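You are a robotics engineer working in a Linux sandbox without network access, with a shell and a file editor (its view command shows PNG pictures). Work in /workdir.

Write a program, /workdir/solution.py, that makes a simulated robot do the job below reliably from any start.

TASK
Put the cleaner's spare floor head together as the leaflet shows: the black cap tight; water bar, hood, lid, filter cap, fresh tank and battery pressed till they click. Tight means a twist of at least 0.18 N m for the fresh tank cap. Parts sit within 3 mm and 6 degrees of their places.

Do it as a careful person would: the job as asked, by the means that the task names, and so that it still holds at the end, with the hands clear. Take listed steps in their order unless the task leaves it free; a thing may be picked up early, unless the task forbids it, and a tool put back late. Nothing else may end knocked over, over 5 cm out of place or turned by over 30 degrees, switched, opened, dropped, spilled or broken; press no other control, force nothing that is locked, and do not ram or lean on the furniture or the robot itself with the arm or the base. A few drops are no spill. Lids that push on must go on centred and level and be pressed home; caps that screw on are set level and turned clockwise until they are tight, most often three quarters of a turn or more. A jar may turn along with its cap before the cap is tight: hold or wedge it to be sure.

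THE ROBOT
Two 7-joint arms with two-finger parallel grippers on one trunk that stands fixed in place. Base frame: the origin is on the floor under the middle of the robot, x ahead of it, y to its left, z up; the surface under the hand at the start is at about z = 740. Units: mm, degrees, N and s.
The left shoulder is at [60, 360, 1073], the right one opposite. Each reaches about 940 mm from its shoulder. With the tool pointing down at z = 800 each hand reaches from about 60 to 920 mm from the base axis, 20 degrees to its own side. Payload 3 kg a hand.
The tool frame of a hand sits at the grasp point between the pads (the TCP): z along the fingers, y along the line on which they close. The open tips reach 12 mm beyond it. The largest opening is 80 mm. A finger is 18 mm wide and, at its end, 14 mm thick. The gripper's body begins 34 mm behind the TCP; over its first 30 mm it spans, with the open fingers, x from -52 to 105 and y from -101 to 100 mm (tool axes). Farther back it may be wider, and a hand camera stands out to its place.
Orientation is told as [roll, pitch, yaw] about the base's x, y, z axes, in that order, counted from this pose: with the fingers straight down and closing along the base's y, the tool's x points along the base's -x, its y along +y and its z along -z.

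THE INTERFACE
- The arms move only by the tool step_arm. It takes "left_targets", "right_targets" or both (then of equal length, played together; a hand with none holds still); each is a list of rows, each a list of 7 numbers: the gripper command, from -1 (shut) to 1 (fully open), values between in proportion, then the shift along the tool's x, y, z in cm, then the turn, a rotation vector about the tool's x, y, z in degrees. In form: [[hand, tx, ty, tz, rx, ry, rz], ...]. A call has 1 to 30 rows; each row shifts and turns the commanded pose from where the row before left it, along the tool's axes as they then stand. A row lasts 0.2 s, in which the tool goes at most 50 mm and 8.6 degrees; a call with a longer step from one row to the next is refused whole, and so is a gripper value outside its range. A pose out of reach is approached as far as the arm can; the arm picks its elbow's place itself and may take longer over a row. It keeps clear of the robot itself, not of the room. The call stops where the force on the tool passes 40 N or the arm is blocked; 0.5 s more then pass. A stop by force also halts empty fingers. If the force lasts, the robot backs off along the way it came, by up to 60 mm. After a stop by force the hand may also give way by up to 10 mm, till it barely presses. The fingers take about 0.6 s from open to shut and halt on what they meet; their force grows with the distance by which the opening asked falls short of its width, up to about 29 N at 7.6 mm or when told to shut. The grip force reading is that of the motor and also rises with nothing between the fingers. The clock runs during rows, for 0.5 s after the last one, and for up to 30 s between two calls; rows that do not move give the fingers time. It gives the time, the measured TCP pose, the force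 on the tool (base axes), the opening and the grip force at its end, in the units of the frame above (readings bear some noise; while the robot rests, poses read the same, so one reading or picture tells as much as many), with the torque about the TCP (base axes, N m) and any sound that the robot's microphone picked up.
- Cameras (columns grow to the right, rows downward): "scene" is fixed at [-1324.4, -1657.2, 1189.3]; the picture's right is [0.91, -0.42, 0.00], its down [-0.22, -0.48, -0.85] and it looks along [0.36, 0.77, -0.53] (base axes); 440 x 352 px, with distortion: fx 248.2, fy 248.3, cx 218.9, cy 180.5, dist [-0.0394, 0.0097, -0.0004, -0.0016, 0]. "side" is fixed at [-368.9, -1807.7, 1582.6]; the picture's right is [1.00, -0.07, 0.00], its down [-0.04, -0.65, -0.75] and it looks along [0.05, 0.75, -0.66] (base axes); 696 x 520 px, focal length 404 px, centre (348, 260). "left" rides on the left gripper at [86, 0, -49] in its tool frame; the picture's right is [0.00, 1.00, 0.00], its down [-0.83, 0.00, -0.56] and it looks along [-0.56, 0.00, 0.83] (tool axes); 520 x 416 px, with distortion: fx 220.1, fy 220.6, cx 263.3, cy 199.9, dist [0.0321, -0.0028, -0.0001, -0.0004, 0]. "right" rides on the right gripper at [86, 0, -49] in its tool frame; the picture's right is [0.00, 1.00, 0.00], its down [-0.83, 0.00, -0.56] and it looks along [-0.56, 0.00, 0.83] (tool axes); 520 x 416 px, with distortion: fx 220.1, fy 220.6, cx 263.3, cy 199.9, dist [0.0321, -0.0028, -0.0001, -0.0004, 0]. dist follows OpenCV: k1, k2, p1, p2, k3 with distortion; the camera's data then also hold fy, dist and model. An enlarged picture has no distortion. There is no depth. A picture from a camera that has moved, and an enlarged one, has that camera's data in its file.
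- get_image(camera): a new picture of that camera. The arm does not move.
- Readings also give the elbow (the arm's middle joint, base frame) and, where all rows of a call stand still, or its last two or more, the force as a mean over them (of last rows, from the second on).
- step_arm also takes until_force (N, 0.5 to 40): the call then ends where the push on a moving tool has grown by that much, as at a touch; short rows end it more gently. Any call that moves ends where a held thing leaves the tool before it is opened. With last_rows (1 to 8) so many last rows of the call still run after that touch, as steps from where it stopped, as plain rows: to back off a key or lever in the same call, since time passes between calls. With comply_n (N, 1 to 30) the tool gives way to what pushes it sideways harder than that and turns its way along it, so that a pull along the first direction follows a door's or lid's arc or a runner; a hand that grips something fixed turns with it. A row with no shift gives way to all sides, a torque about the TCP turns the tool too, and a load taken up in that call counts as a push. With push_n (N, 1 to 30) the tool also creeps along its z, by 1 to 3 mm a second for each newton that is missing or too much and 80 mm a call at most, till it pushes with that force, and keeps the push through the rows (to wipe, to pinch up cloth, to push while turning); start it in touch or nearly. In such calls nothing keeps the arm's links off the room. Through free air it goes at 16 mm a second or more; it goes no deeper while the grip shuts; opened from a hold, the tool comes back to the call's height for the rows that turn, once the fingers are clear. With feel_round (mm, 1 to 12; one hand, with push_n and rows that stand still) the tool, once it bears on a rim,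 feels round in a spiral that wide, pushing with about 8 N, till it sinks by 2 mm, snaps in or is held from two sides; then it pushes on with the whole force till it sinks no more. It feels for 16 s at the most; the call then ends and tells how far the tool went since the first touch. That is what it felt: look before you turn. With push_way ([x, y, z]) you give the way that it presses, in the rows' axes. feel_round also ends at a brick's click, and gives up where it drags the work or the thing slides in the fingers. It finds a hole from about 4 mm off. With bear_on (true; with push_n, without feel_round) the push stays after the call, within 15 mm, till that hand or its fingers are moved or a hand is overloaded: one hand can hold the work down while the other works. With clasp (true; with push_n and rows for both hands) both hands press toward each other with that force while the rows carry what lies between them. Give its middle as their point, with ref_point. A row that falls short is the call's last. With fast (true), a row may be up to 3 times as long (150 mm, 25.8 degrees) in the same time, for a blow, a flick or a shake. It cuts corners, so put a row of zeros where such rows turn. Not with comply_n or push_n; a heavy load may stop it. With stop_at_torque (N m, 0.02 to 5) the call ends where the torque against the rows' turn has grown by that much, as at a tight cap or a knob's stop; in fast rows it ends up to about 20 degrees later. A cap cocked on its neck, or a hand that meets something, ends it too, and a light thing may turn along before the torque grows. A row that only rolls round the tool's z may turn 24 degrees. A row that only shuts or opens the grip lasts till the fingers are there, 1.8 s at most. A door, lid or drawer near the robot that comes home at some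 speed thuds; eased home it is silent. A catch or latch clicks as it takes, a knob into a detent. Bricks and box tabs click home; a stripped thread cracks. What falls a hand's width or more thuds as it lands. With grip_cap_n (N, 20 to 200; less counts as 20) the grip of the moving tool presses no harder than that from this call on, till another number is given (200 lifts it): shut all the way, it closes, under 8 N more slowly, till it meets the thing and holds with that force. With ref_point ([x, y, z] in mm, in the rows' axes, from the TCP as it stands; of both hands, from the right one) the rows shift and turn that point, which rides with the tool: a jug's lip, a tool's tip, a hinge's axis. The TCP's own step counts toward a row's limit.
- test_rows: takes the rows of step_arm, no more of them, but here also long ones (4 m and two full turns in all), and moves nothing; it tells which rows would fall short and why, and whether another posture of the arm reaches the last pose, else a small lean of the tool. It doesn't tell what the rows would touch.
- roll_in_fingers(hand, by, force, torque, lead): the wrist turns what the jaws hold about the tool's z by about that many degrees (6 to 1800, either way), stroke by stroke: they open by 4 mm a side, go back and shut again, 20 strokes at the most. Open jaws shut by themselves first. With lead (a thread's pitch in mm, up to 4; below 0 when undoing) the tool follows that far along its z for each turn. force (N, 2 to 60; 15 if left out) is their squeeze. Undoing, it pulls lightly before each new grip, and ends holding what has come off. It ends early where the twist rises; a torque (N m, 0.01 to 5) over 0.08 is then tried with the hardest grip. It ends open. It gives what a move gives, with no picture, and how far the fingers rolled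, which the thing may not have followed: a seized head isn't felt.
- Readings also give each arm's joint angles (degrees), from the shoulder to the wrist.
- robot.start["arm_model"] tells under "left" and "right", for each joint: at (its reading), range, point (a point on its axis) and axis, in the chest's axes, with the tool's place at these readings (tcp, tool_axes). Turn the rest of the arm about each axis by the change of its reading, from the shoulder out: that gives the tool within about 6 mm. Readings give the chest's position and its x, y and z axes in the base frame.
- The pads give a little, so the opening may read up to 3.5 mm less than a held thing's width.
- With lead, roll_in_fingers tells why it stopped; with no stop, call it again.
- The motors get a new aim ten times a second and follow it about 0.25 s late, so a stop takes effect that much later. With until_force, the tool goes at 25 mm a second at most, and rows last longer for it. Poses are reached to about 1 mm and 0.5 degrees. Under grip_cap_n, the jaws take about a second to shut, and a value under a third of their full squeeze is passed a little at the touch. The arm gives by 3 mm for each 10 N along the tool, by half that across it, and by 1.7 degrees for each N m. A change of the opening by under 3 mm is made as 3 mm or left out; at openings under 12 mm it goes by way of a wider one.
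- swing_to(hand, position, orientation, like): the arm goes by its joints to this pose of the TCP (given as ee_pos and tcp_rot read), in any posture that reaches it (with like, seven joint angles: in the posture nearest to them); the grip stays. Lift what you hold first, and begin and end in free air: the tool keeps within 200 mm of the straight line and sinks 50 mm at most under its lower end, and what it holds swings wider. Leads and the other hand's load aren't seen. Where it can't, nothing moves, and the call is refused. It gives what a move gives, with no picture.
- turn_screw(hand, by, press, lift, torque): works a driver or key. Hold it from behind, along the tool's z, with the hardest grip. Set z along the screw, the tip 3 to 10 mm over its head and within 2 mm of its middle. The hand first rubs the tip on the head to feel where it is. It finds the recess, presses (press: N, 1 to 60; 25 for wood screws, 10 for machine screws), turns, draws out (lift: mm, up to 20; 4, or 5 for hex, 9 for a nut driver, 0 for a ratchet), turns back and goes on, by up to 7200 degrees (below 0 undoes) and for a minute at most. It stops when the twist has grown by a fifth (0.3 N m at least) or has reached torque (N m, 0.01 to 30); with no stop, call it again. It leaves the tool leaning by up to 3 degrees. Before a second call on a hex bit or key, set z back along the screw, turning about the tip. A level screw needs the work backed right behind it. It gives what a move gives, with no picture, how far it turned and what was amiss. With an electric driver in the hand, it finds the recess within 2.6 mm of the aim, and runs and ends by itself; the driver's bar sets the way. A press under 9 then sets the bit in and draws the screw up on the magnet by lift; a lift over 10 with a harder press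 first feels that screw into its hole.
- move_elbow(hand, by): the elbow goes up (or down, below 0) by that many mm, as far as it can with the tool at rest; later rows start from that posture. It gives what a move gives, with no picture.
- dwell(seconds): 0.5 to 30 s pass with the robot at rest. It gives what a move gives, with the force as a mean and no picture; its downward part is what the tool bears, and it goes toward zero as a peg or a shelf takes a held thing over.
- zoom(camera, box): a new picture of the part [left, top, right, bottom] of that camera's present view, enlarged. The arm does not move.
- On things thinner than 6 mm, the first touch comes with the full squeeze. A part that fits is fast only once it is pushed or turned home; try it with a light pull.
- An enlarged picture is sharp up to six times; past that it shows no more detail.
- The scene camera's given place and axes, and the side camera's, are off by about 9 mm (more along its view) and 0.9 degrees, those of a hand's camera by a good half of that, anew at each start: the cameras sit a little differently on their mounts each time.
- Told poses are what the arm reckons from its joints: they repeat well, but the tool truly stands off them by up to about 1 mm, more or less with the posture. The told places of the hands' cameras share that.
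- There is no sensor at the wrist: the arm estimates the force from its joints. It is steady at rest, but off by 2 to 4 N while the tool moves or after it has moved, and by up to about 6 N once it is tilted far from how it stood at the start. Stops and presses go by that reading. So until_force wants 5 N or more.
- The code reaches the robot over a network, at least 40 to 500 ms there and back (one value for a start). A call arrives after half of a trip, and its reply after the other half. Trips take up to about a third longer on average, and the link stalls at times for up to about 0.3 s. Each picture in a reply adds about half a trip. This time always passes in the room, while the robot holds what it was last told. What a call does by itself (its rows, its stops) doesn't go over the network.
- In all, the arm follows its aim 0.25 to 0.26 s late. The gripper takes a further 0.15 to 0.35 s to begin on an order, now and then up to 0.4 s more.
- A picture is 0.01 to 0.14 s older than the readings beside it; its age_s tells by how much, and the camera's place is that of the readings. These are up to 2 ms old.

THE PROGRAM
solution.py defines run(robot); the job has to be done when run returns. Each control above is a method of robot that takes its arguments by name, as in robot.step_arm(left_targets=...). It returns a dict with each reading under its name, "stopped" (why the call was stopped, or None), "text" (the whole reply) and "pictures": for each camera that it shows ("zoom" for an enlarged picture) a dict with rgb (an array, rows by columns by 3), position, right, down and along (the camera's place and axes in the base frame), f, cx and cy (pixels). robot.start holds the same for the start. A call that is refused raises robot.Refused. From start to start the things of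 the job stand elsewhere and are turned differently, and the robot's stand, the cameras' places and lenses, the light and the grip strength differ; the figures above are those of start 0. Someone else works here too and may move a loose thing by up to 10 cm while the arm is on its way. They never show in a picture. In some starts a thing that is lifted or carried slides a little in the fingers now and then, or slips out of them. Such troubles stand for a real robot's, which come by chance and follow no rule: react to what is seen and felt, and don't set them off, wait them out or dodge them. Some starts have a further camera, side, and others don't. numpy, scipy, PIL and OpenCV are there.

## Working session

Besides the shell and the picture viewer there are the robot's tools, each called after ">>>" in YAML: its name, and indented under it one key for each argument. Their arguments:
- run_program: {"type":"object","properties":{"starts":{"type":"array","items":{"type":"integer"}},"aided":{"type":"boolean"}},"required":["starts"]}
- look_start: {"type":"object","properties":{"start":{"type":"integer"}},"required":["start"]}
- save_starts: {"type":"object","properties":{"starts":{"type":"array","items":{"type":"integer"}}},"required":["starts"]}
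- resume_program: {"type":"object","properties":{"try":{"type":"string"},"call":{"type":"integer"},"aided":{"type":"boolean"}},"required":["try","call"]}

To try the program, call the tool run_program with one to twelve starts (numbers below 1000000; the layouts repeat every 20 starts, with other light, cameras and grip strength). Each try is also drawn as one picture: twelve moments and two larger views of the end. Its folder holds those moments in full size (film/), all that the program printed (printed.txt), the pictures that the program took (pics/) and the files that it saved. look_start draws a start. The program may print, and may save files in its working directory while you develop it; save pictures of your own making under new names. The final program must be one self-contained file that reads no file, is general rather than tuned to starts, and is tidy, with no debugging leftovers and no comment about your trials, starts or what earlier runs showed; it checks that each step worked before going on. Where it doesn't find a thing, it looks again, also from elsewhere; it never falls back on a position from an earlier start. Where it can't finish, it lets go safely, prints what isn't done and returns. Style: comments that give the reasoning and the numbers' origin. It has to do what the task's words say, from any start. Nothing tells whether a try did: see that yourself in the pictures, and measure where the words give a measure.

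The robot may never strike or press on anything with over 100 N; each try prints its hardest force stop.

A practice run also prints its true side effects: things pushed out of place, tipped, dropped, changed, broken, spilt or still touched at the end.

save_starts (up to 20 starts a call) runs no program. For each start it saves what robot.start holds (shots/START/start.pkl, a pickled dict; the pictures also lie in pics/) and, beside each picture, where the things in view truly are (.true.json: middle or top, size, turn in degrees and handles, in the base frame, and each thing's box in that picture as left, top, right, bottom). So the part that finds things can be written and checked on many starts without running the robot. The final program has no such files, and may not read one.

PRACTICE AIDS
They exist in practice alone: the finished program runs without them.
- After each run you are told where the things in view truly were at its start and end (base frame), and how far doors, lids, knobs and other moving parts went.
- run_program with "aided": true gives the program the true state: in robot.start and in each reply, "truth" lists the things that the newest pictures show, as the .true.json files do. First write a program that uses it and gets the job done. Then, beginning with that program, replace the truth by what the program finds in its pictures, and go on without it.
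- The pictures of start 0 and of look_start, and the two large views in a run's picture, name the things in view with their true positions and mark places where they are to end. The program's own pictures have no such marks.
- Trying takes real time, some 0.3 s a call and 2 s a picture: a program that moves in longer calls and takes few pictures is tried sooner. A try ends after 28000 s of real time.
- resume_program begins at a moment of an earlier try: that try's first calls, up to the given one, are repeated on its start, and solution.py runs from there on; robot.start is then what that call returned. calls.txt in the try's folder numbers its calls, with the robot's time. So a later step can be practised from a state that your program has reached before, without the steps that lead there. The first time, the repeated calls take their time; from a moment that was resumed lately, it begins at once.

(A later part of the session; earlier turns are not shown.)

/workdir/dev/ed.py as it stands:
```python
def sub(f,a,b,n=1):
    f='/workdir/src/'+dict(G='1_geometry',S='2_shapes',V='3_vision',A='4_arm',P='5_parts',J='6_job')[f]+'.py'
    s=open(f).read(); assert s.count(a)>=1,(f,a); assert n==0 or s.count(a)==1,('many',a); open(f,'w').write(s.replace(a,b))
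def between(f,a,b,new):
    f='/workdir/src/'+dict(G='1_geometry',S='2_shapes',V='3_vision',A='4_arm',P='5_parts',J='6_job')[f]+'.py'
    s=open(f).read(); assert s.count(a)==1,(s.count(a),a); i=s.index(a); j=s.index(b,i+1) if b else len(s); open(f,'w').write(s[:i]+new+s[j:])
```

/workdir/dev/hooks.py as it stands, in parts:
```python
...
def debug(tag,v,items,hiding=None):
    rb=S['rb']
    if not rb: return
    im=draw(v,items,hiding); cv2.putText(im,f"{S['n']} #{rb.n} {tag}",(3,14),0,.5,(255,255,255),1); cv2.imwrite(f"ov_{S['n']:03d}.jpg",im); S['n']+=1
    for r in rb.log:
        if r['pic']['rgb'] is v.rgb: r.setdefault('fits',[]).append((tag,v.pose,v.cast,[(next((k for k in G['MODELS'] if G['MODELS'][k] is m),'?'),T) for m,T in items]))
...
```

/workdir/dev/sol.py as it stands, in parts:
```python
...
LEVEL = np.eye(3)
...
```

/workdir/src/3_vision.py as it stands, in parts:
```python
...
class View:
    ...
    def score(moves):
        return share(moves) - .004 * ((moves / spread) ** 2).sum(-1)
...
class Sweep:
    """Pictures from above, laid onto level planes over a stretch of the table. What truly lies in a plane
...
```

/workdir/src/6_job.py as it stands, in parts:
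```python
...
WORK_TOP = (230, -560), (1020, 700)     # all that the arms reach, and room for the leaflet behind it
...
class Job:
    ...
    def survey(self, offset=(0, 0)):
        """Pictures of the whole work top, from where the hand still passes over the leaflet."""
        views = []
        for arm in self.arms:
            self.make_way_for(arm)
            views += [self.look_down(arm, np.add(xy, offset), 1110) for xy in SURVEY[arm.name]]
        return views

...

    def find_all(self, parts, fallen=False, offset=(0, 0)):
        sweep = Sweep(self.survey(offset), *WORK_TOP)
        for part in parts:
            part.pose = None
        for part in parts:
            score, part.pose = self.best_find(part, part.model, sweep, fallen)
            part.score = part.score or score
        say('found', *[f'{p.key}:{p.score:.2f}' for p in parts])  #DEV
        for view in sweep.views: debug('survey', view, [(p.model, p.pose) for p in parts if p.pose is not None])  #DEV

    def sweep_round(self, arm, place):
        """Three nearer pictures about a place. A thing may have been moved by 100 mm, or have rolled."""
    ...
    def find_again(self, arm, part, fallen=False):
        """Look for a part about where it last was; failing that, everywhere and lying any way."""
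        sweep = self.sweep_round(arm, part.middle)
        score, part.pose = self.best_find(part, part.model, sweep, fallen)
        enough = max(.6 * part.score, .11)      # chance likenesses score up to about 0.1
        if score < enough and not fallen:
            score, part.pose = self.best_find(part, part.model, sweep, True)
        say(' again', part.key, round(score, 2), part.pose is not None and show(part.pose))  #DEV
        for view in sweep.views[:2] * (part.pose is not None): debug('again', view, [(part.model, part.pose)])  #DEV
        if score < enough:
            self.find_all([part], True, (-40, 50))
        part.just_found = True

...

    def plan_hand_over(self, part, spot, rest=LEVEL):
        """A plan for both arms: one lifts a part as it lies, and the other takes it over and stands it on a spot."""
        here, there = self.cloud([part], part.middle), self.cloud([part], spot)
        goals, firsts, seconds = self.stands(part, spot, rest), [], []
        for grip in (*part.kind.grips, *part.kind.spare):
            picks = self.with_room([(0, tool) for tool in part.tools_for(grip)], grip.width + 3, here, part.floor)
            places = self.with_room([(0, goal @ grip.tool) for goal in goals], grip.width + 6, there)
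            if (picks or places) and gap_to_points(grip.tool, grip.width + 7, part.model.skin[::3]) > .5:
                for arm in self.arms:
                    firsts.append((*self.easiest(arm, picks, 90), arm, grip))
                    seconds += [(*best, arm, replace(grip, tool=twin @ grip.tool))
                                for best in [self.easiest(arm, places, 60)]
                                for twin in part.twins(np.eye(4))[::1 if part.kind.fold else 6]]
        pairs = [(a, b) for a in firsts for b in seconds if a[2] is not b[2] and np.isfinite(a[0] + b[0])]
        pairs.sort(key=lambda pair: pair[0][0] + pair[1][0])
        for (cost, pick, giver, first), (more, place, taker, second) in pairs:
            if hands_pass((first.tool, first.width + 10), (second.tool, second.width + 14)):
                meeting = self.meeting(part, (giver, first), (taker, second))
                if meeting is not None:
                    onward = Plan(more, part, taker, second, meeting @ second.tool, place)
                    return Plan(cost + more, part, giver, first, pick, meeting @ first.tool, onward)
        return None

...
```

```bash
cd /workdir && cat src/4_arm.py src/5_parts.py
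```

```text
# -------------------------------------------------------------------------------------------------- arms

STILL = [0] * 6
GIVE_ALONG, GIVE_ACROSS = .3, .15       # mm that the arm gives for each N, from the task
FOLDED = 255                            # from shoulder to wrist, with the elbow 7 degrees short of its limit
ASKEW = 80                              # twisted near a right angle, the arm can no longer be untwisted in place


class Trouble(Exception):
    """Something went otherwise than planned. The step is planned anew from what is known now."""


class Dropped(Trouble):
    """The fingers are empty, though they were not opened."""


class Unfinished(Exception):
    """The job cannot be taken further."""


class Rig:
    """The robot, its newest readings, and a count of the catches that are heard to take or to let go."""

    def __init__(self, robot):
        self.robot, self.now, self.clicks = robot, dict(robot.start), 0

    def call(self, control, **arguments):
        try:
            reply = getattr(self.robot, control)(**arguments)
        except self.robot.Refused as refusal:
            raise Trouble(f'a call was refused ({refusal})') from refusal
        self.now.update(reply)
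        heard = str(reply.get('heard', ''))
        self.clicks += len(re.findall('snap|click', heard)) - len(re.findall('pop', heard))
        return reply


class Arm:
    def __init__(self, rig, name):
        self.rig, self.name = rig, name
        model = rig.now['arm_model'][name]
        chest = pose(rig.now['chest position'], np.transpose(rig.now['chest axes']))
        self.home, self.limits = np.array(model['at']), np.array(model['range'])
        self.pivots, self.axes = apply(chest, model['point']), unit(np.array(model['axis']) @ chest[:3, :3].T)
        self.home_tool = chest @ pose(model['tcp'], Rotation.from_matrix(np.transpose(model['tool_axes'])).as_matrix())
        self.shoulder, self.roll_sign = self.pivots[0], np.sign(self.axes[6] @ self.home_tool[:3, 2])
        self.lens, self.mount, self.cast = View(rig.now['pictures'][name]), MOUNT, None
        self.aim, self.opening, self.load = self.pose, 80.0, None

    def read(self, what):
        return np.array(self.rig.now[f'{self.name}_{what}'])

    @property
    def pose(self):
        return pose(self.read('ee_pos'), turn('xyz', self.read('tcp_rot')) @ DOWN)

    def forward(self, joints):
        """The tool's pose at these joint angles, and each joint's pivot and axis."""
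        rotation, offset, pivots, axes = LEVEL, np.zeros(3), [], []
        for pivot, axis, change in zip(self.pivots, self.axes, joints - self.home):
            pivots.append(rotation @ pivot + offset)
            axes.append(rotation @ axis)
            rotation = rotation @ spin(axis * change)
            offset = pivots[-1] - rotation @ pivot
        return pose(offset, rotation) @ self.home_tool, np.array(pivots), np.array(axes)

    def solve(self, tool, joints=None):
        """Joint angles for a pose, elbow up and 5 degrees inside the limits, or None. The robot picks its
        own; these tell what is in reach, and which way round the wrist has to roll."""
        if joints is None:
            joints = self.home.copy()
            wanted, given = ((x[:2, 3] - self.shoulder[:2]) @ [1, 1j] for x in (tool, self.home_tool))
            joints[0] += np.angle(wanted / given, deg=True) * self.axes[0, 2]
            x = self.forward(joints)[0][:3, :3].T @ tool[:3, 0]
            joints[6] += np.degrees(np.arctan2(x[1], x[0])) * self.roll_sign
        joints, (low, high) = np.array(joints, float), self.limits.T + [[5], [-5]]
        ease = np.array([1, 1, .4, 1, .7, 1, 1])        # the joints that swing the elbow are spared
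        for _ in range(30):
            now, pivots, axes = self.forward(joints)
            error = np.r_[tool[:3, 3] - now[:3, 3], 3 * rotvec(tool[:3, :3] @ now[:3, :3].T)]
            if abs(error).max() < .5:
                joints[6] = (joints[6] - low[6]) % 360 + low[6]
                return joints if joints[6] < high[6] else None
            slopes = np.r_[np.radians(np.cross(axes, now[:3, 3] - pivots)).T, 3 * axes.T] * ease
            step = ease * (slopes.T @ np.linalg.solve(slopes @ slopes.T + .05 * np.eye(6), error))
            joints += step * min(1, 20 / abs(step).max())
            joints[:6] = np.clip(joints[:6], low[:6], high[:6])
        return None

    def span(self, tool):
        """How far the wrist is from the shoulder when the tool is at a pose."""
        wrist, shoulder = apply(inv(self.home_tool), self.pivots[5]), apply(inv(tool), self.shoulder)
        return np.hypot(norm(shoulder[:2]) - norm(wrist[:2]), shoulder[2] - wrist[2])

    def unfolded(self, tool, span=FOLDED):
        """The pose, moved outward if it is so near the shoulder that the arm would have to twist for it."""
        for _ in range(6):
            tool = shifted(tool, max(span - self.span(tool), 0) * unit((tool[:3, 3] - self.shoulder) * [1, 1, 0]))
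        return tool

    def send(self, rows, **options):
        """Run rows of (shift in mm, turn). Gives the reason if they were stopped."""
        stopped = None
        for first in range(0, len(rows), 30):
            batch = np.array(rows[first:first + 30], float)
            targets = [[self.opening / 40 - 1, *row] for row in (batch / [10, 10, 10, 1, 1, 1]).tolist()]
            stopped = self.rig.call('step_arm', **{self.name + '_targets': targets}, **options)['stopped']
            for row in batch:
                self.aim = self.aim @ nudge(row)
            self.follow_aim(stopped, options)
            if stopped:
                break
        # Empty jaws run shut, unless they were asked only to nip something soft.
        if self.load and (self.read('grip_width') < 3 or self.read('finger_force') < 1):
            raise Dropped('it slipped from the fingers')
        return stopped

    def follow_aim(self, stopped, options):
        """Rows count from the commanded pose, which is not told. The measured one scatters about it by
        half a mm, so it is reckoned from the rows and only drawn towards the readings."""
        miss = inv(self.aim) @ self.pose
        if 'push_n' in options and not stopped:
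            self.aim = self.pose if 'feel_round' in options else self.aim
            self.aim[2, 3] = self.pose[2, 3] - GIVE_ALONG * self.read('force')[2]
        elif stopped or distance(self.aim, self.pose) > 2 or angle(self.aim, self.pose) > 1.5:
            self.aim = self.pose
        else:
            self.aim = self.aim @ nudge(.3 * np.r_[miss[:3, 3], rotvec(miss[:3, :3])])

    def route(self, *poses, step=35):
        """Poses along the way, at most step mm and 8.3 degrees apart (8.6 are allowed). The way is
        straight from pose to pose, but bends round the shoulder."""
        joints, route = self.read('joint angles'), [poses[0]]
        for start, goal in zip(poses, poses[1:]):
            way, roll = goal[:3, 3] - start[:3, 3], 0
            if angle(start, goal) > 20 or norm(way[:2]) > 100:
                # The wrist has less than a full turn, so the shorter way round is not always open.
                there = self.solve(goal)
                if there is not None:
                    roll, joints = (there[6] - joints[6]) * self.roll_sign, there
            rest = rotvec(start[:3, :3].T @ goal[:3, :3] @ turn('z', -roll))
            least = int(max(norm(way) / step, norm(rest + [0, 0, roll]) / 7.5)) + 1
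            for count in range(least, least + 100):
                leg = [pose(start[:3, 3] + t * way, start[:3, :3] @ spin(rest * t) @ spin([0, 0, roll * t]))
                       for t in np.linspace(0, 1, count + 1)]
                if norm(way[:2]) > 50:
                    leg = [self.unfolded(tool, min(FOLDED, self.span(start), self.span(goal))) for tool in leg]
                if all(angle(a, b) < 8.3 and distance(a, b) <= step for a, b in zip(leg, leg[1:])):
                    break
            route += leg[1:]
        return route

    def go(self, *goals, step=35, **options):
        route = self.route(self.aim, *goals, step=step)
        moves = [inv(a) @ b for a, b in zip(route, route[1:])]
        return self.send([[*move[:3, 3], *rotvec(move[:3, :3])] for move in moves], **options)

    @property
    def twist(self):
        """How far the upper arm is turned about itself: the more, the farther the elbow hangs to one side."""
        return abs(self.read('joint angles')[2])

    def lift_elbow(self):
        """The elbow drifts aside on long ways. Left so, it swings right round and sinks towards the table."""
        if 22 < self.twist < ASKEW:
            self.rig.call('move_elbow', hand=self.name, by=300)

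    def swing_to(self, goal):
        """Go to a pose in free air by the joints, to end with the elbow up."""
        orientation = Rotation.from_matrix(goal[:3, :3] @ DOWN).as_euler('xyz', degrees=True)
        self.rig.call('swing_to', hand=self.name, position=goal[:3, 3].tolist(), orientation=orientation.tolist(),
                      like=self.solve(goal).tolist())
        self.aim = self.pose

    def settle(self, goal):
        """Go to a pose and make good what is missed sideways. Steps under half a mm are lost in the joints."""
        for _ in range(4):
            self.go(*[goal] * 4)        # the last rows stand still, and let the arm come to rest
            if norm((goal - self.pose)[:2, 3]) < .6:
                break
            self.aim[:2, 3] = self.pose[:2, 3]

    def lower(self, goal, step=5):
        """Go to a pose below, or until something is touched. Gives the height that is left.
        8 N is safely more than the force reading errs by."""
        self.go(goal, step=step, until_force=8)
        return self.pose[2, 3] - goal[2, 3]

    def rise(self, height):
        self.go(lifted(self.aim, height), step=10)

    def grip(self, opening, squeeze=200):
        """Set the jaws. A squeeze of 200 N means all that they have; with less they also shut more slowly."""
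        self.opening = float(np.clip(opening, 0, 80))
        if self.send([STILL] * 3, grip_cap_n=squeeze):      # a stop by force halts the fingers too
            self.send([STILL] * 3)

    def look(self, points=None):
        """A picture from the hand's camera, enlarged about the points if that gains anything."""
        size, place, window = self.lens.size, self.pose @ self.mount, None
        if points is not None:
            self.lens.pose = place
            pixels = np.clip(self.lens.project(points), 0, size)
            share = max(((np.ptp(pixels, axis=0) + 20) / size).max(), .2)
            if share < .85:
                corner = np.clip((pixels.min(0) + pixels.max(0) - share * size) / 2, 0, size - share * size)
                window = [*corner, *(corner + share * size)]
        view = View(self.picture(window), place, self.cast)
        # The fingers and the near face of the body hide what is behind them.
        for bounds in hand_boxes(self.read('grip_width'))[:9] + [-1, 1]:
            view.blank(apply(self.pose, np.clip(corners(bounds), [-99, -75, -45], [99, 75, 99])))
        if self.cast is None:
            self.cast = view.cast = view.colour_cast()
        return view

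    def picture(self, window=None):
        if window is None:
            return self.rig.call('get_image', camera=self.name)['pictures'][self.name]
        return self.rig.call('zoom', camera=self.name, box=[round(x) for x in window])['pictures']['zoom']

    def calibrate(self):
        """Find the camera's place from the fingers, nearly shut and wide open, in the picture's lower half."""
        shots, (width, height) = [], self.lens.size
        for opening, lefts in ((20, [.26]), (80, [0, .52])):
            self.grip(opening)
            for left in lefts:
                window = [left * width, .52 * height, (left + .48) * width, height]
                shots.append((View(self.picture(window)), self.read('grip_width')))
        self.mount, met = find_mount(shots)
        say('mount', self.name, show(inv(MOUNT) @ self.mount), round(met, 2))  #DEV
        return met > .6


# ------------------------------------------------------------------------------------- parts and leaflet

@dataclass
class Grip:
    tool: np.ndarray        # the tool's pose in the part's frame
    width: float
    gap: float              # room between each pad and the part on the way down
    cost: float
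    slant: tuple = (0, 0)   # the hand comes turned so far about its x and z; the jaws then set the part square

    @property
    def span(self):
        """The part's width as the slanted pads meet it."""
        return self.width + abs(np.sin(np.radians(self.slant))) @ [24, 18]


PADS = 6                    # the pads touch this far beyond the TCP: their ends hold, and the body stays high
SLIGHT, LEANING, FROM_A_FACE, ANY_WAY = (0, -15, 15), (0, -15, 15, -30, 30), (0, 180), range(-180, 180, 15)


def grips(contact, across, width, leans=SLIGHT, gap=7, cost=0):
    """Grips that close along an axis of the part on a point, leaning about that line by each angle."""
    closing = dict(x=turn('z', 90), y=LEVEL, z=turn('x', 90))[across]
    ways = [closing @ turn('z', yaw) @ DOWN @ turn('y', lean) for lean in leans for yaw in (0, 180)]
    return [Grip(pose(contact, way) @ pose((0, 0, -PADS)), width, gap, cost) for way in ways]


def slanted(choice):
    """Grips for a part that stands too close to something for the hand to come square to it."""
    return [replace(grip, slant=(roll, skew), cost=grip.cost + np.hypot(roll, skew) / 5)
            for roll in LEANING for skew in SLIGHT if roll or skew for grip in choice]


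ON_SIDE, ON_FLANK, ON_OTHER_FLANK, UPSIDE_DOWN = turn('x', 90), turn('y', 90), turn('y', -90), turn('x', 180)


@dataclass
class Kind:
    name: str
    fold: int = 1           # ways round in which it fits alike; 0 for any
    grips: tuple = ()
    mouth: float = 0        # how far above its place it first meets its seat
    drops: tuple = (0,)     # heights above its place at which to let go, where the fingers cannot follow it in
    press: tuple = ()       # where fingertips can press it down, and their opening
    latches: bool = False   # it clicks home
    spare: tuple = ()       # grips for shifting it or standing it up
    lies: tuple = ()        # other ways in which it may be found lying
    falls: tuple = ()       # and after a fall


# In the order of search: large things first, since what is found is ruled out for the rest.
KINDS = dict(
    chassis=Kind('chassis'),
    leaflet=Kind('leaflet'),
    hood=Kind('hood', 1, grips((0, 0, 30.5), 'y', 20, LEANING), 14, press=((0, 0, 38), 0), latches=True,
              falls=[UPSIDE_DOWN]),
    bar=Kind('water bar', 2, grips((0, 0, 21.5), 'y', 14.2), 11, press=((0, 0, 24), 0), latches=True,
             spare=grips((78, 0, 17.3), 'z', 13.3, FROM_A_FACE), falls=[ON_SIDE]),
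    roller=Kind('roller', 2, grips((0, 0, 2), 'y', 46, gap=6), 32, (13, 15, 17), press=((0, 0, 23), 0)),
    basket=Kind('basket', 2, grips((0, 0, 54), 'y', 9.8), 76, press=((0, 0, 66), 0),
                spare=grips((0, 0, 54), 'y', 9.8, ANY_WAY) + grips((0, 0, 54), 'x', 9.8, ANY_WAY), falls=[ON_FLANK]),
    float=Kind('float', 0, grips((0, 0, 14), 'y', 32), 72, (36, 45),
               spare=grips((0, 0, 14), 'y', 32, ANY_WAY), falls=[ON_SIDE]),
    foam=Kind('foam filter', 0, grips((0, 0, 18), 'y', 34.6), 12.3, (2, 4), press=((0, 0, 22), 0),
              spare=grips((0, 0, 15), 'y', 34.6, ANY_WAY), falls=[ON_SIDE]),
    comb=Kind('comb', 2, grips((0, 0, 24), 'y', 8, gap=6), 10, (5, 7), press=((0, 0, 28), 0),
              spare=grips((38, 3, 14), 'z', 28, FROM_A_FACE) + grips((38, -3, 14), 'z', 28, FROM_A_FACE)
              + grips((38, 0, 24), 'y', 8), falls=[ON_SIDE]),
    sieve=Kind('sieve', 0, grips((0, 0, 18), 'y', 32.8), 15, (4.5,), press=((0, 0, 23), 14),
               spare=grips((0, 0, 19), 'y', 32.8, ANY_WAY) + grips((0, 0, 12), 'y', 32.8, ANY_WAY, cost=1),
               falls=[turn('x', 79), UPSIDE_DOWN]),
    filter_cap=Kind('filter cap', 0, grips((0, 0, 15), 'y', 49.4), 22, press=((0, 0, 27), 0), latches=True,
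                    spare=grips((0, 0, 17), 'y', 49.4, ANY_WAY) + grips((0, 0, 10), 'y', 49.4, ANY_WAY),
                    falls=[ON_SIDE, UPSIDE_DOWN]),
    # From its flank the tank can be stood up only by its neck: its length is more than the jaws span.
    fresh=Kind('fresh tank', 1, grips((0, 0, 58), 'x', 51.4, LEANING), 18, press=((0, 10, 70), 0), latches=True,
               spare=grips((0, -23, 82), 'y', 33.6, ANY_WAY) + grips((0, 0, 45), 'x', 51.4, ANY_WAY)
               + grips((0, 8, 35), 'z', 70, ANY_WAY, gap=5),
               lies=[ON_FLANK, ON_OTHER_FLANK], falls=[ON_SIDE, turn('x', -90)]),
    battery=Kind('battery', 2, grips((0, 0, 45), 'y', 60.2), 14, (17.5, 21), press=((0, 0, 48), 0), latches=True,
                 spare=grips((0, 0, 30), 'y', 60.2, ANY_WAY) + grips((0, 0, 30), 'x', 44.2, ANY_WAY),
                 falls=[ON_FLANK, ON_SIDE, UPSIDE_DOWN]),
    lid=Kind('lid', 2, grips((0, 0, 22), 'y', 41.8) + grips((0, 0, 22), 'x', 41.8), 6, press=((0, 0, 27), 22),
             latches=True, spare=grips((0, 0, 11), 'x', 56, ANY_WAY), falls=[UPSIDE_DOWN]),
    dirty=Kind('dirty tank', 2, grips((0, 0, 64), 'x', 56, LEANING), 18,
               spare=grips((0, 0, 50), 'x', 56, ANY_WAY), falls=[ON_FLANK, ON_SIDE]),
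    cap=Kind('black cap', 0, grips((0, 0, 15), 'y', 42), 14, (6,),
             spare=grips((0, 0, 17), 'y', 42, ANY_WAY) + grips((0, 0, 9), 'y', 42, ANY_WAY),
             falls=[ON_SIDE, UPSIDE_DOWN]),
    wheel=Kind('wheel', 2, grips((0, 0, 14.5), 'x', 16, [0], gap=9), 14, (4, 7, 10, 13, 16), press=((0, 0, 22), 0),
               spare=grips((0, 0, 0), 'y', 44, ANY_WAY), falls=[turn('y', -68)]))

# The leaflet's steps: the part, its place in the chassis' frame, and the part that it sits in. The models'
# own frames give what the leaflet asks besides: teeth up, the hood's stripe and the tank's neck to the front.
STEPS = [('wheel', (92, 116, 22.5), None), ('wheel', (-92, 116, 22.5), None),
         ('roller', (68, -102, 25), None), ('roller', (-68, -102, 25), None),
         ('comb', (68, -67, 22), None), ('comb', (-68, -67, 22), None),
         ('bar', (0, -38, 24), None), ('hood', (0, -94.3, 40), None),
         ('dirty', (92, 32, 22), None), ('basket', (92, 32, 26), 'dirty'), ('float', (92, 32, 29.8), 'basket'),
         ('lid', (92, 32, 94), 'dirty'), ('foam', (92, 32, 109), 'lid'), ('filter_cap', (92, 32, 109.5), 'lid'),
         ('fresh', (-92, 32, 22), None), ('sieve', (-92, 9, 94.6), 'fresh'), ('cap', (-92, 9, 103.5), 'fresh'),
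         ('battery', (0, 14, 22), None)]
PITCH = 3.0                 # of the cap's thread; the place above is where the cap rests before it is turned


class Part:
    def __init__(self, key):
        self.key, self.kind, self.model = key, KINDS[key], MODELS[key]
        self.pose = None            # None while its place is not known
        self.seat = None            # its pose in the chassis' frame, once it is fitted
        self.score = 0              # how well it matched when it was first found
        self.just_found = False     # by a search since the hand last went for it
        self.ruled_out = []         # places where it was taken to be, and was not

    def points(self, every=1):
        return apply(self.pose, self.model.skin[::every])

    @property
    def middle(self):
        return apply(self.pose, self.model.middle)

    @property
    def floor(self):
        """How low the hand may go beside it: to a tray's floor, or lower if the part lies on the bare table."""
        return np.clip(self.points()[:, 2].min(), TABLE, TABLE + TRAY)

    def flips(self, place):
        """Its poses that fill the same box and that it can rest in. From afar these look alike."""
        middle = pose(self.model.middle)
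        flips = [place @ middle @ pose(rotation=turn(axis, 180)) @ inv(middle)
                 for axis in ('xyz' if self.kind.fold == 1 else 'x')]
        return [flip for flip in flips if flip[2, 2] > -.7 or any(rest is UPSIDE_DOWN for rest in self.kind.falls)]

    def twins(self, place):
        """The poses that come to the same as this one."""
        if self.key in ('wheel', 'roller'):
            level = unit(np.cross(UP, place[:3, 0]))
            place = pose(place[:3, 3], np.c_[place[:3, 0], level, np.cross(place[:3, 0], level)])
        return [place @ pose(rotation=turn('xz', [roll, yaw])) for roll in (LEANING if self.key == 'wheel' else [0])
                for yaw in np.linspace(0, 360, self.kind.fold or 24, endpoint=False)]

    def turn_between(self, a, b):
        """The least turn, as a vector, from pose a to pose b or a twin of it."""
        if self.key in ('wheel', 'roller'):
            return swing(a[:3, 0], b[:3, 0] * np.sign(a[:3, 0] @ b[:3, 0]))
        if self.kind.fold == 0:
            return swing(a[:3, 2], b[:3, 2])
        return min((rotvec(twin[:3, :3] @ a[:3, :3].T) for twin in self.twins(b)), key=norm)

    def tools_for(self, grip):
        """The tool poses for a grip, with the jaws level: they set a slightly rolled part straight."""
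        tools = []
        for tool in (twin @ grip.tool for twin in self.twins(self.pose)):
            if abs(tool[2, 1]) < .4:
                level = spin(swing(tool[:3, 1], unit(tool[:3, 1] * [1, 1, 0]))) @ tool[:3, :3]
                tools.append(pose(apply(tool, (0, 0, PADS)), level @ turn('xz', grip.slant)) @ pose((0, 0, -PADS)))
        return tools

    def standing(self, xy, rotation):
        """Its pose when it rests on the table in this orientation."""
        skin = self.model.skin @ rotation.T
        return pose(np.r_[xy - (rotation @ self.model.middle)[:2], TABLE - skin[:, 2].min()], rotation)


@dataclass
class Plan:
    cost: float
    part: Part
    arm: Arm
    grip: Grip
    pick: np.ndarray        # the tool's poses
    place: np.ndarray
    onward: 'Plan' = None   # the other arm's share, if that takes the part over in the air


@dataclass
class Load:
    part: Part
    pose: np.ndarray        # in the tool's frame
    width: float
    origin: np.ndarray      # where it was taken from

    def tool_at(self, tool, place):
        """The tool's pose, nearest to the given one, that brings the part to a place."""
        now = tool @ self.pose
        return pose(place[:3, 3], spin(self.part.turn_between(now, place)) @ now[:3, :3]) @ inv(self.pose)
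```

```bash
cd /workdir && cat > dev/e.py <<'EOF'
from ed import *
sub('J','''        for view in sweep.views: debug('survey', view, [(p.model, p.pose) for p in parts if p.pose is not None])  #DEV
''','''        for view in sweep.views: debug('survey', view, [(p.model, p.pose) for p in parts if p.pose is not None])  #DEV
        return parts and score
''')
sub('J','''    def find_all(self, parts, fallen=False, offset=(0, 0)):
''','''    def find_all(self, parts, fallen=False, offset=(0, 0)):
        """Search the whole work top for these parts. Gives the last one's score."""
''')
sub('J','''        return parts and score
''','''        return score
''')
sub('J','''        if score < enough:
            self.find_all([part], True, (-40, 50))
''','''        if score < enough and self.find_all([part], True, (-40, 50)) < enough:
            part.ruled_out = part.ruled_out[-1:]        # it may have been ruled out where it is
''')
sub('J','''        sweep = Sweep(self.survey(offset), *WORK_TOP)
        for part in parts:
''','''        sweep, score = Sweep(self.survey(offset), *WORK_TOP), 0
        for part in parts:
''')
sub('J','''    def plan_hand_over(self, part, spot, rest=LEVEL):''','''    def plan_hand_over(self, part, spot, rest=LEVEL):  #DEV
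    def plan_hand_over(self, part, spot):  #FINAL''') if 0 else None
EOF
(cd dev && python3 e.py); grep -n "cells(" src/*.py dev/t_*.py; cat dev/hooks.py; cat dev/x_flip.py; cat dev/t_ho.py; cat dev/t_mem.py
```

```text
"""practice hooks, put before the program in the practice build only"""
import sys,pickle,time,glob; sys.path.insert(0,'/workdir/dev')
import numpy as np,cv2
np.set_printoptions(suppress=True,precision=2,linewidth=220)
from rec import Rec
G={}; S=dict(rb=None,n=0,t0=time.time(),resume=None)
def attach(robot):
    S['rb']=Rec(robot,0); return S['rb']
def say(*a): print(*a,file=S['rb'].file if S['rb'] else sys.stdout,flush=True); (S['rb'] and str(a[0]).startswith(('TROUBLE','ALL DONE')) and print(*a))
def show(T): return np.round(np.r_[T[:3,3],G['rotvec'](T[:3,:3])],1)
def draw(v,items,hiding=None):
    im=(255*(v.rgb[:,:,::-1]/255.)**.6).astype(np.uint8).copy(); cover=None if hiding is None else v.cover(hiding)
    for m,T in items:
        i=v.visible_edges(m,T,cover)
        for u in np.round(v.project(G['apply'](T,m.edge[i]))).astype(int): im[u[1],max(u[0]-1,0):u[0]+1]=(0,0,255)
    return im
def debug(tag,v,items,hiding=None):
    rb=S['rb']
    if not rb: return
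    im=draw(v,items,hiding); cv2.putText(im,f"{S['n']} #{rb.n} {tag}",(3,14),0,.5,(255,255,255),1); cv2.imwrite(f"ov_{S['n']:03d}.jpg",im); S['n']+=1
    for r in rb.log:
        if r['pic']['rgb'] is v.rgb: r.setdefault('fits',[]).append((tag,v.pose,v.cast,[(next((k for k in G['MODELS'] if G['MODELS'][k] is m),'?'),T) for m,T in items]))
def keep(J,done):
    rb=S['rb']
    pickle.dump(dict(now={k:v for k,v in J.rig.now.items() if k!='pictures'},pictures={k:p for k,p in rb.start['pictures'].items() if k in('left','right')},parts=[{k:v for k,v in vars(p).items() if k not in('kind','model')} for p in J.parts],arms=[(a.mount,a.cast,a.opening,a.aim) for a in J.arms],n=rb.n,done=done,ground=J.ground,clicks=J.rig.clicks),open(f'state_{done}.pkl','wb'))
    print(f"[step {done} at call {rb.n}, {time.time()-S['t0']:.0f} s]",file=rb.file)
def load(path): return pickle.load(open(glob.glob('/workdir/runs/'+path)[0],'rb'))
def put(J,D):
    for p,d in zip(J.parts,D['parts']): vars(p).update(d)
    for a,x in zip(J.arms,D['arms']): a.mount,a.cast,a.opening,a.aim=x
    J.ground=D['ground']; J.rig.clicks=D['clicks']
def resume(path):
    S['pattern']=path
def restore(J):
    D=S['resume']
    if not D: return 0
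    put(J,D); return D['done'] or -1
_attach=attach
def attach(robot):
    rb=_attach(robot)
    if S.get('pattern') and robot.start['time_s']>0:
        for f in sorted(glob.glob('/workdir/runs/'+S['pattern']+'*/state_*.pkl'),reverse=True):
            D=pickle.load(open(f,'rb'))
            if abs(D['now']['time_s']-robot.start['time_s'])<.35 and all(np.abs(np.subtract(D['now'][k],robot.start[k])).max()<1.5 for k in('left_ee_pos','right_ee_pos')): S['resume']=D; print('resumed',f,file=rb.file); break
        else: raise SystemExit('no state')
    D=S['resume']
    if D: rb.start={**D['now'],**rb.start,'pictures':D['pictures']}; rb.start.pop('heard',None); rb.state.update(D['now']); rb.n=D['n']
    return rb
import traceback
LISTS={0:[('lid',UPSIDE_DOWN),('comb',ON_SIDE),('cap',UPSIDE_DOWN)],1:[('bar',ON_SIDE),('filter_cap',UPSIDE_DOWN),('sieve',UPSIDE_DOWN)],2:[('battery',UPSIDE_DOWN),('comb',turn('x',-90)),('lid',UPSIDE_DOWN)]}
def carry(J,plan):
    J.pick(plan)
    if plan.onward: J.hand_over(plan); plan=plan.onward
    J.set_down(plan.arm,plan.place); return plan.arm
def run(robot):
    import os,re
    n=int(re.findall(r'start(\d+)',os.getcwd())[-1])
    rb=attach(robot); rb.verbose=3; rb.out=lambda loud,*a:print(*a,file=rb.file,flush=True)
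    J=Job(rb); J.begin()
    try:
      for key,rest in LISTS[n%3]:
        part=J.loose(key)[0]; J.failed=[]
        seat=pose(next(p for k,p,_ in STEPS if k==key))
        try:
            sweep=Sweep(J.survey(),*WORK_TOP); t=time.time()
            plan=next((p for s in J.free_spots(part,sweep) for p in [J.plan_hand_over(part,s,rest)] if p),None)
            print(key,'plan',bool(plan),round(time.time()-t,1))
            if not plan: continue
            arm=carry(J,plan); say('LAID',key,show(part.pose)); laid=part.pose
            J.find_again(arm,part,True); print(' laid',show(laid),'found',show(part.pose),'turn',part.turn_between(laid,part.pose).round())
        except Trouble as t:
            print('laying',t); J.recover(); continue
        for k in range(6):
            try:
                J.recover()
                if part.pose[2,2]>.7:
                    part.just_found=True; J.make_way_for(arm); J.sight(arm,part,pose(part.middle,DOWN)); print(' upright after',k,show(part.pose)); break
                plan=next((p for p in J.plans_to_help(part,seat) if p),None)
                if not plan: print(' no plan'); break
                print('  ',plan.arm.name,round(plan.cost,1),bool(plan.onward)); arm=carry(J,plan)
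            except Trouble as t: say('TROUBLE',key,t)
    except Exception: traceback.print_exc(file=sys.stdout)
    finally: rb.save()
    J.withdraw()
import time
import sys; sys.path.insert(0,'/workdir/dev')
from t_new import *
import io,contextlib
n=101; J=job_for(n); D=hooks.load('036_start93/state_0.pkl'); hooks.put(J,D)
for key,rest in [('lid',UPSIDE_DOWN),('comb',ON_SIDE),('comb',turn('x',-90)),('cap',UPSIDE_DOWN),('bar',ON_SIDE),('filter_cap',UPSIDE_DOWN),('sieve',UPSIDE_DOWN),('battery',UPSIDE_DOWN),('battery',ON_SIDE),('fresh',ON_SIDE),('fresh',turn('x',-90)),('fresh',ON_FLANK),('basket',ON_FLANK),('wheel',turn('y',-68))]:
    part=J.loose(key)[0]; keep=part.pose; out=[]
    for yaw in (0,70,200):
        part.pose=part.standing(np.array([480,520.]),turn('z',yaw)@rest); J.loose('hood')[0].pose=None; t=time.time()
        p=J.plan_hand_over(part,np.array([400,-480.]))
        out.append(f'{time.time()-t:.1f}s '+('none' if not p else f'{p.arm.name[0]} {p.cost:.1f} z{p.place[:3,2].round(1)} {p.onward.pick[:3,2].round(1)}'))
    print(key,rotvec(rest).round(),*out,sep=' | '); part.pose=keep
import sys; sys.path.insert(0,'/workdir/dev')
from t_new import *
import sol
import io,contextlib,resource,collections
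def mem(): return resource.getrusage(resource.RUSAGE_SELF).ru_maxrss//1024
print('loaded',mem())
n=101
J=job_for(n); V=views_of(n); J.survey=lambda offset=0:V; t=time.time(); hooks.S['rb']=None
print('views',mem())
SW=[]
init=Sweep.__init__
def i2(self,*a): init(self,*a); SW.append(self)
Sweep.__init__=i2
with contextlib.redirect_stdout(io.StringIO()): J.begin()
print('begin',mem(),time.time()-t)
def size(x): return x.nbytes if isinstance(x,np.ndarray) else sum(size(y) for y in x)
def dt(x): return str(x.dtype) if isinstance(x,np.ndarray) else [dt(y) for y in x][-1]
C=collections.defaultdict(list)
for m,d in SW[0].known.items(): C[m.__name__]+=[(size(x),dt(x)) for x in d.values()]
for k,v in C.items(): print(k,len(v),sum(a for a,_ in v)//2**20,v[0][1])

print(np.round([p.pose[:3,3] for p in J.parts],2).tolist(), np.round([p.score for p in J.parts],3))
```

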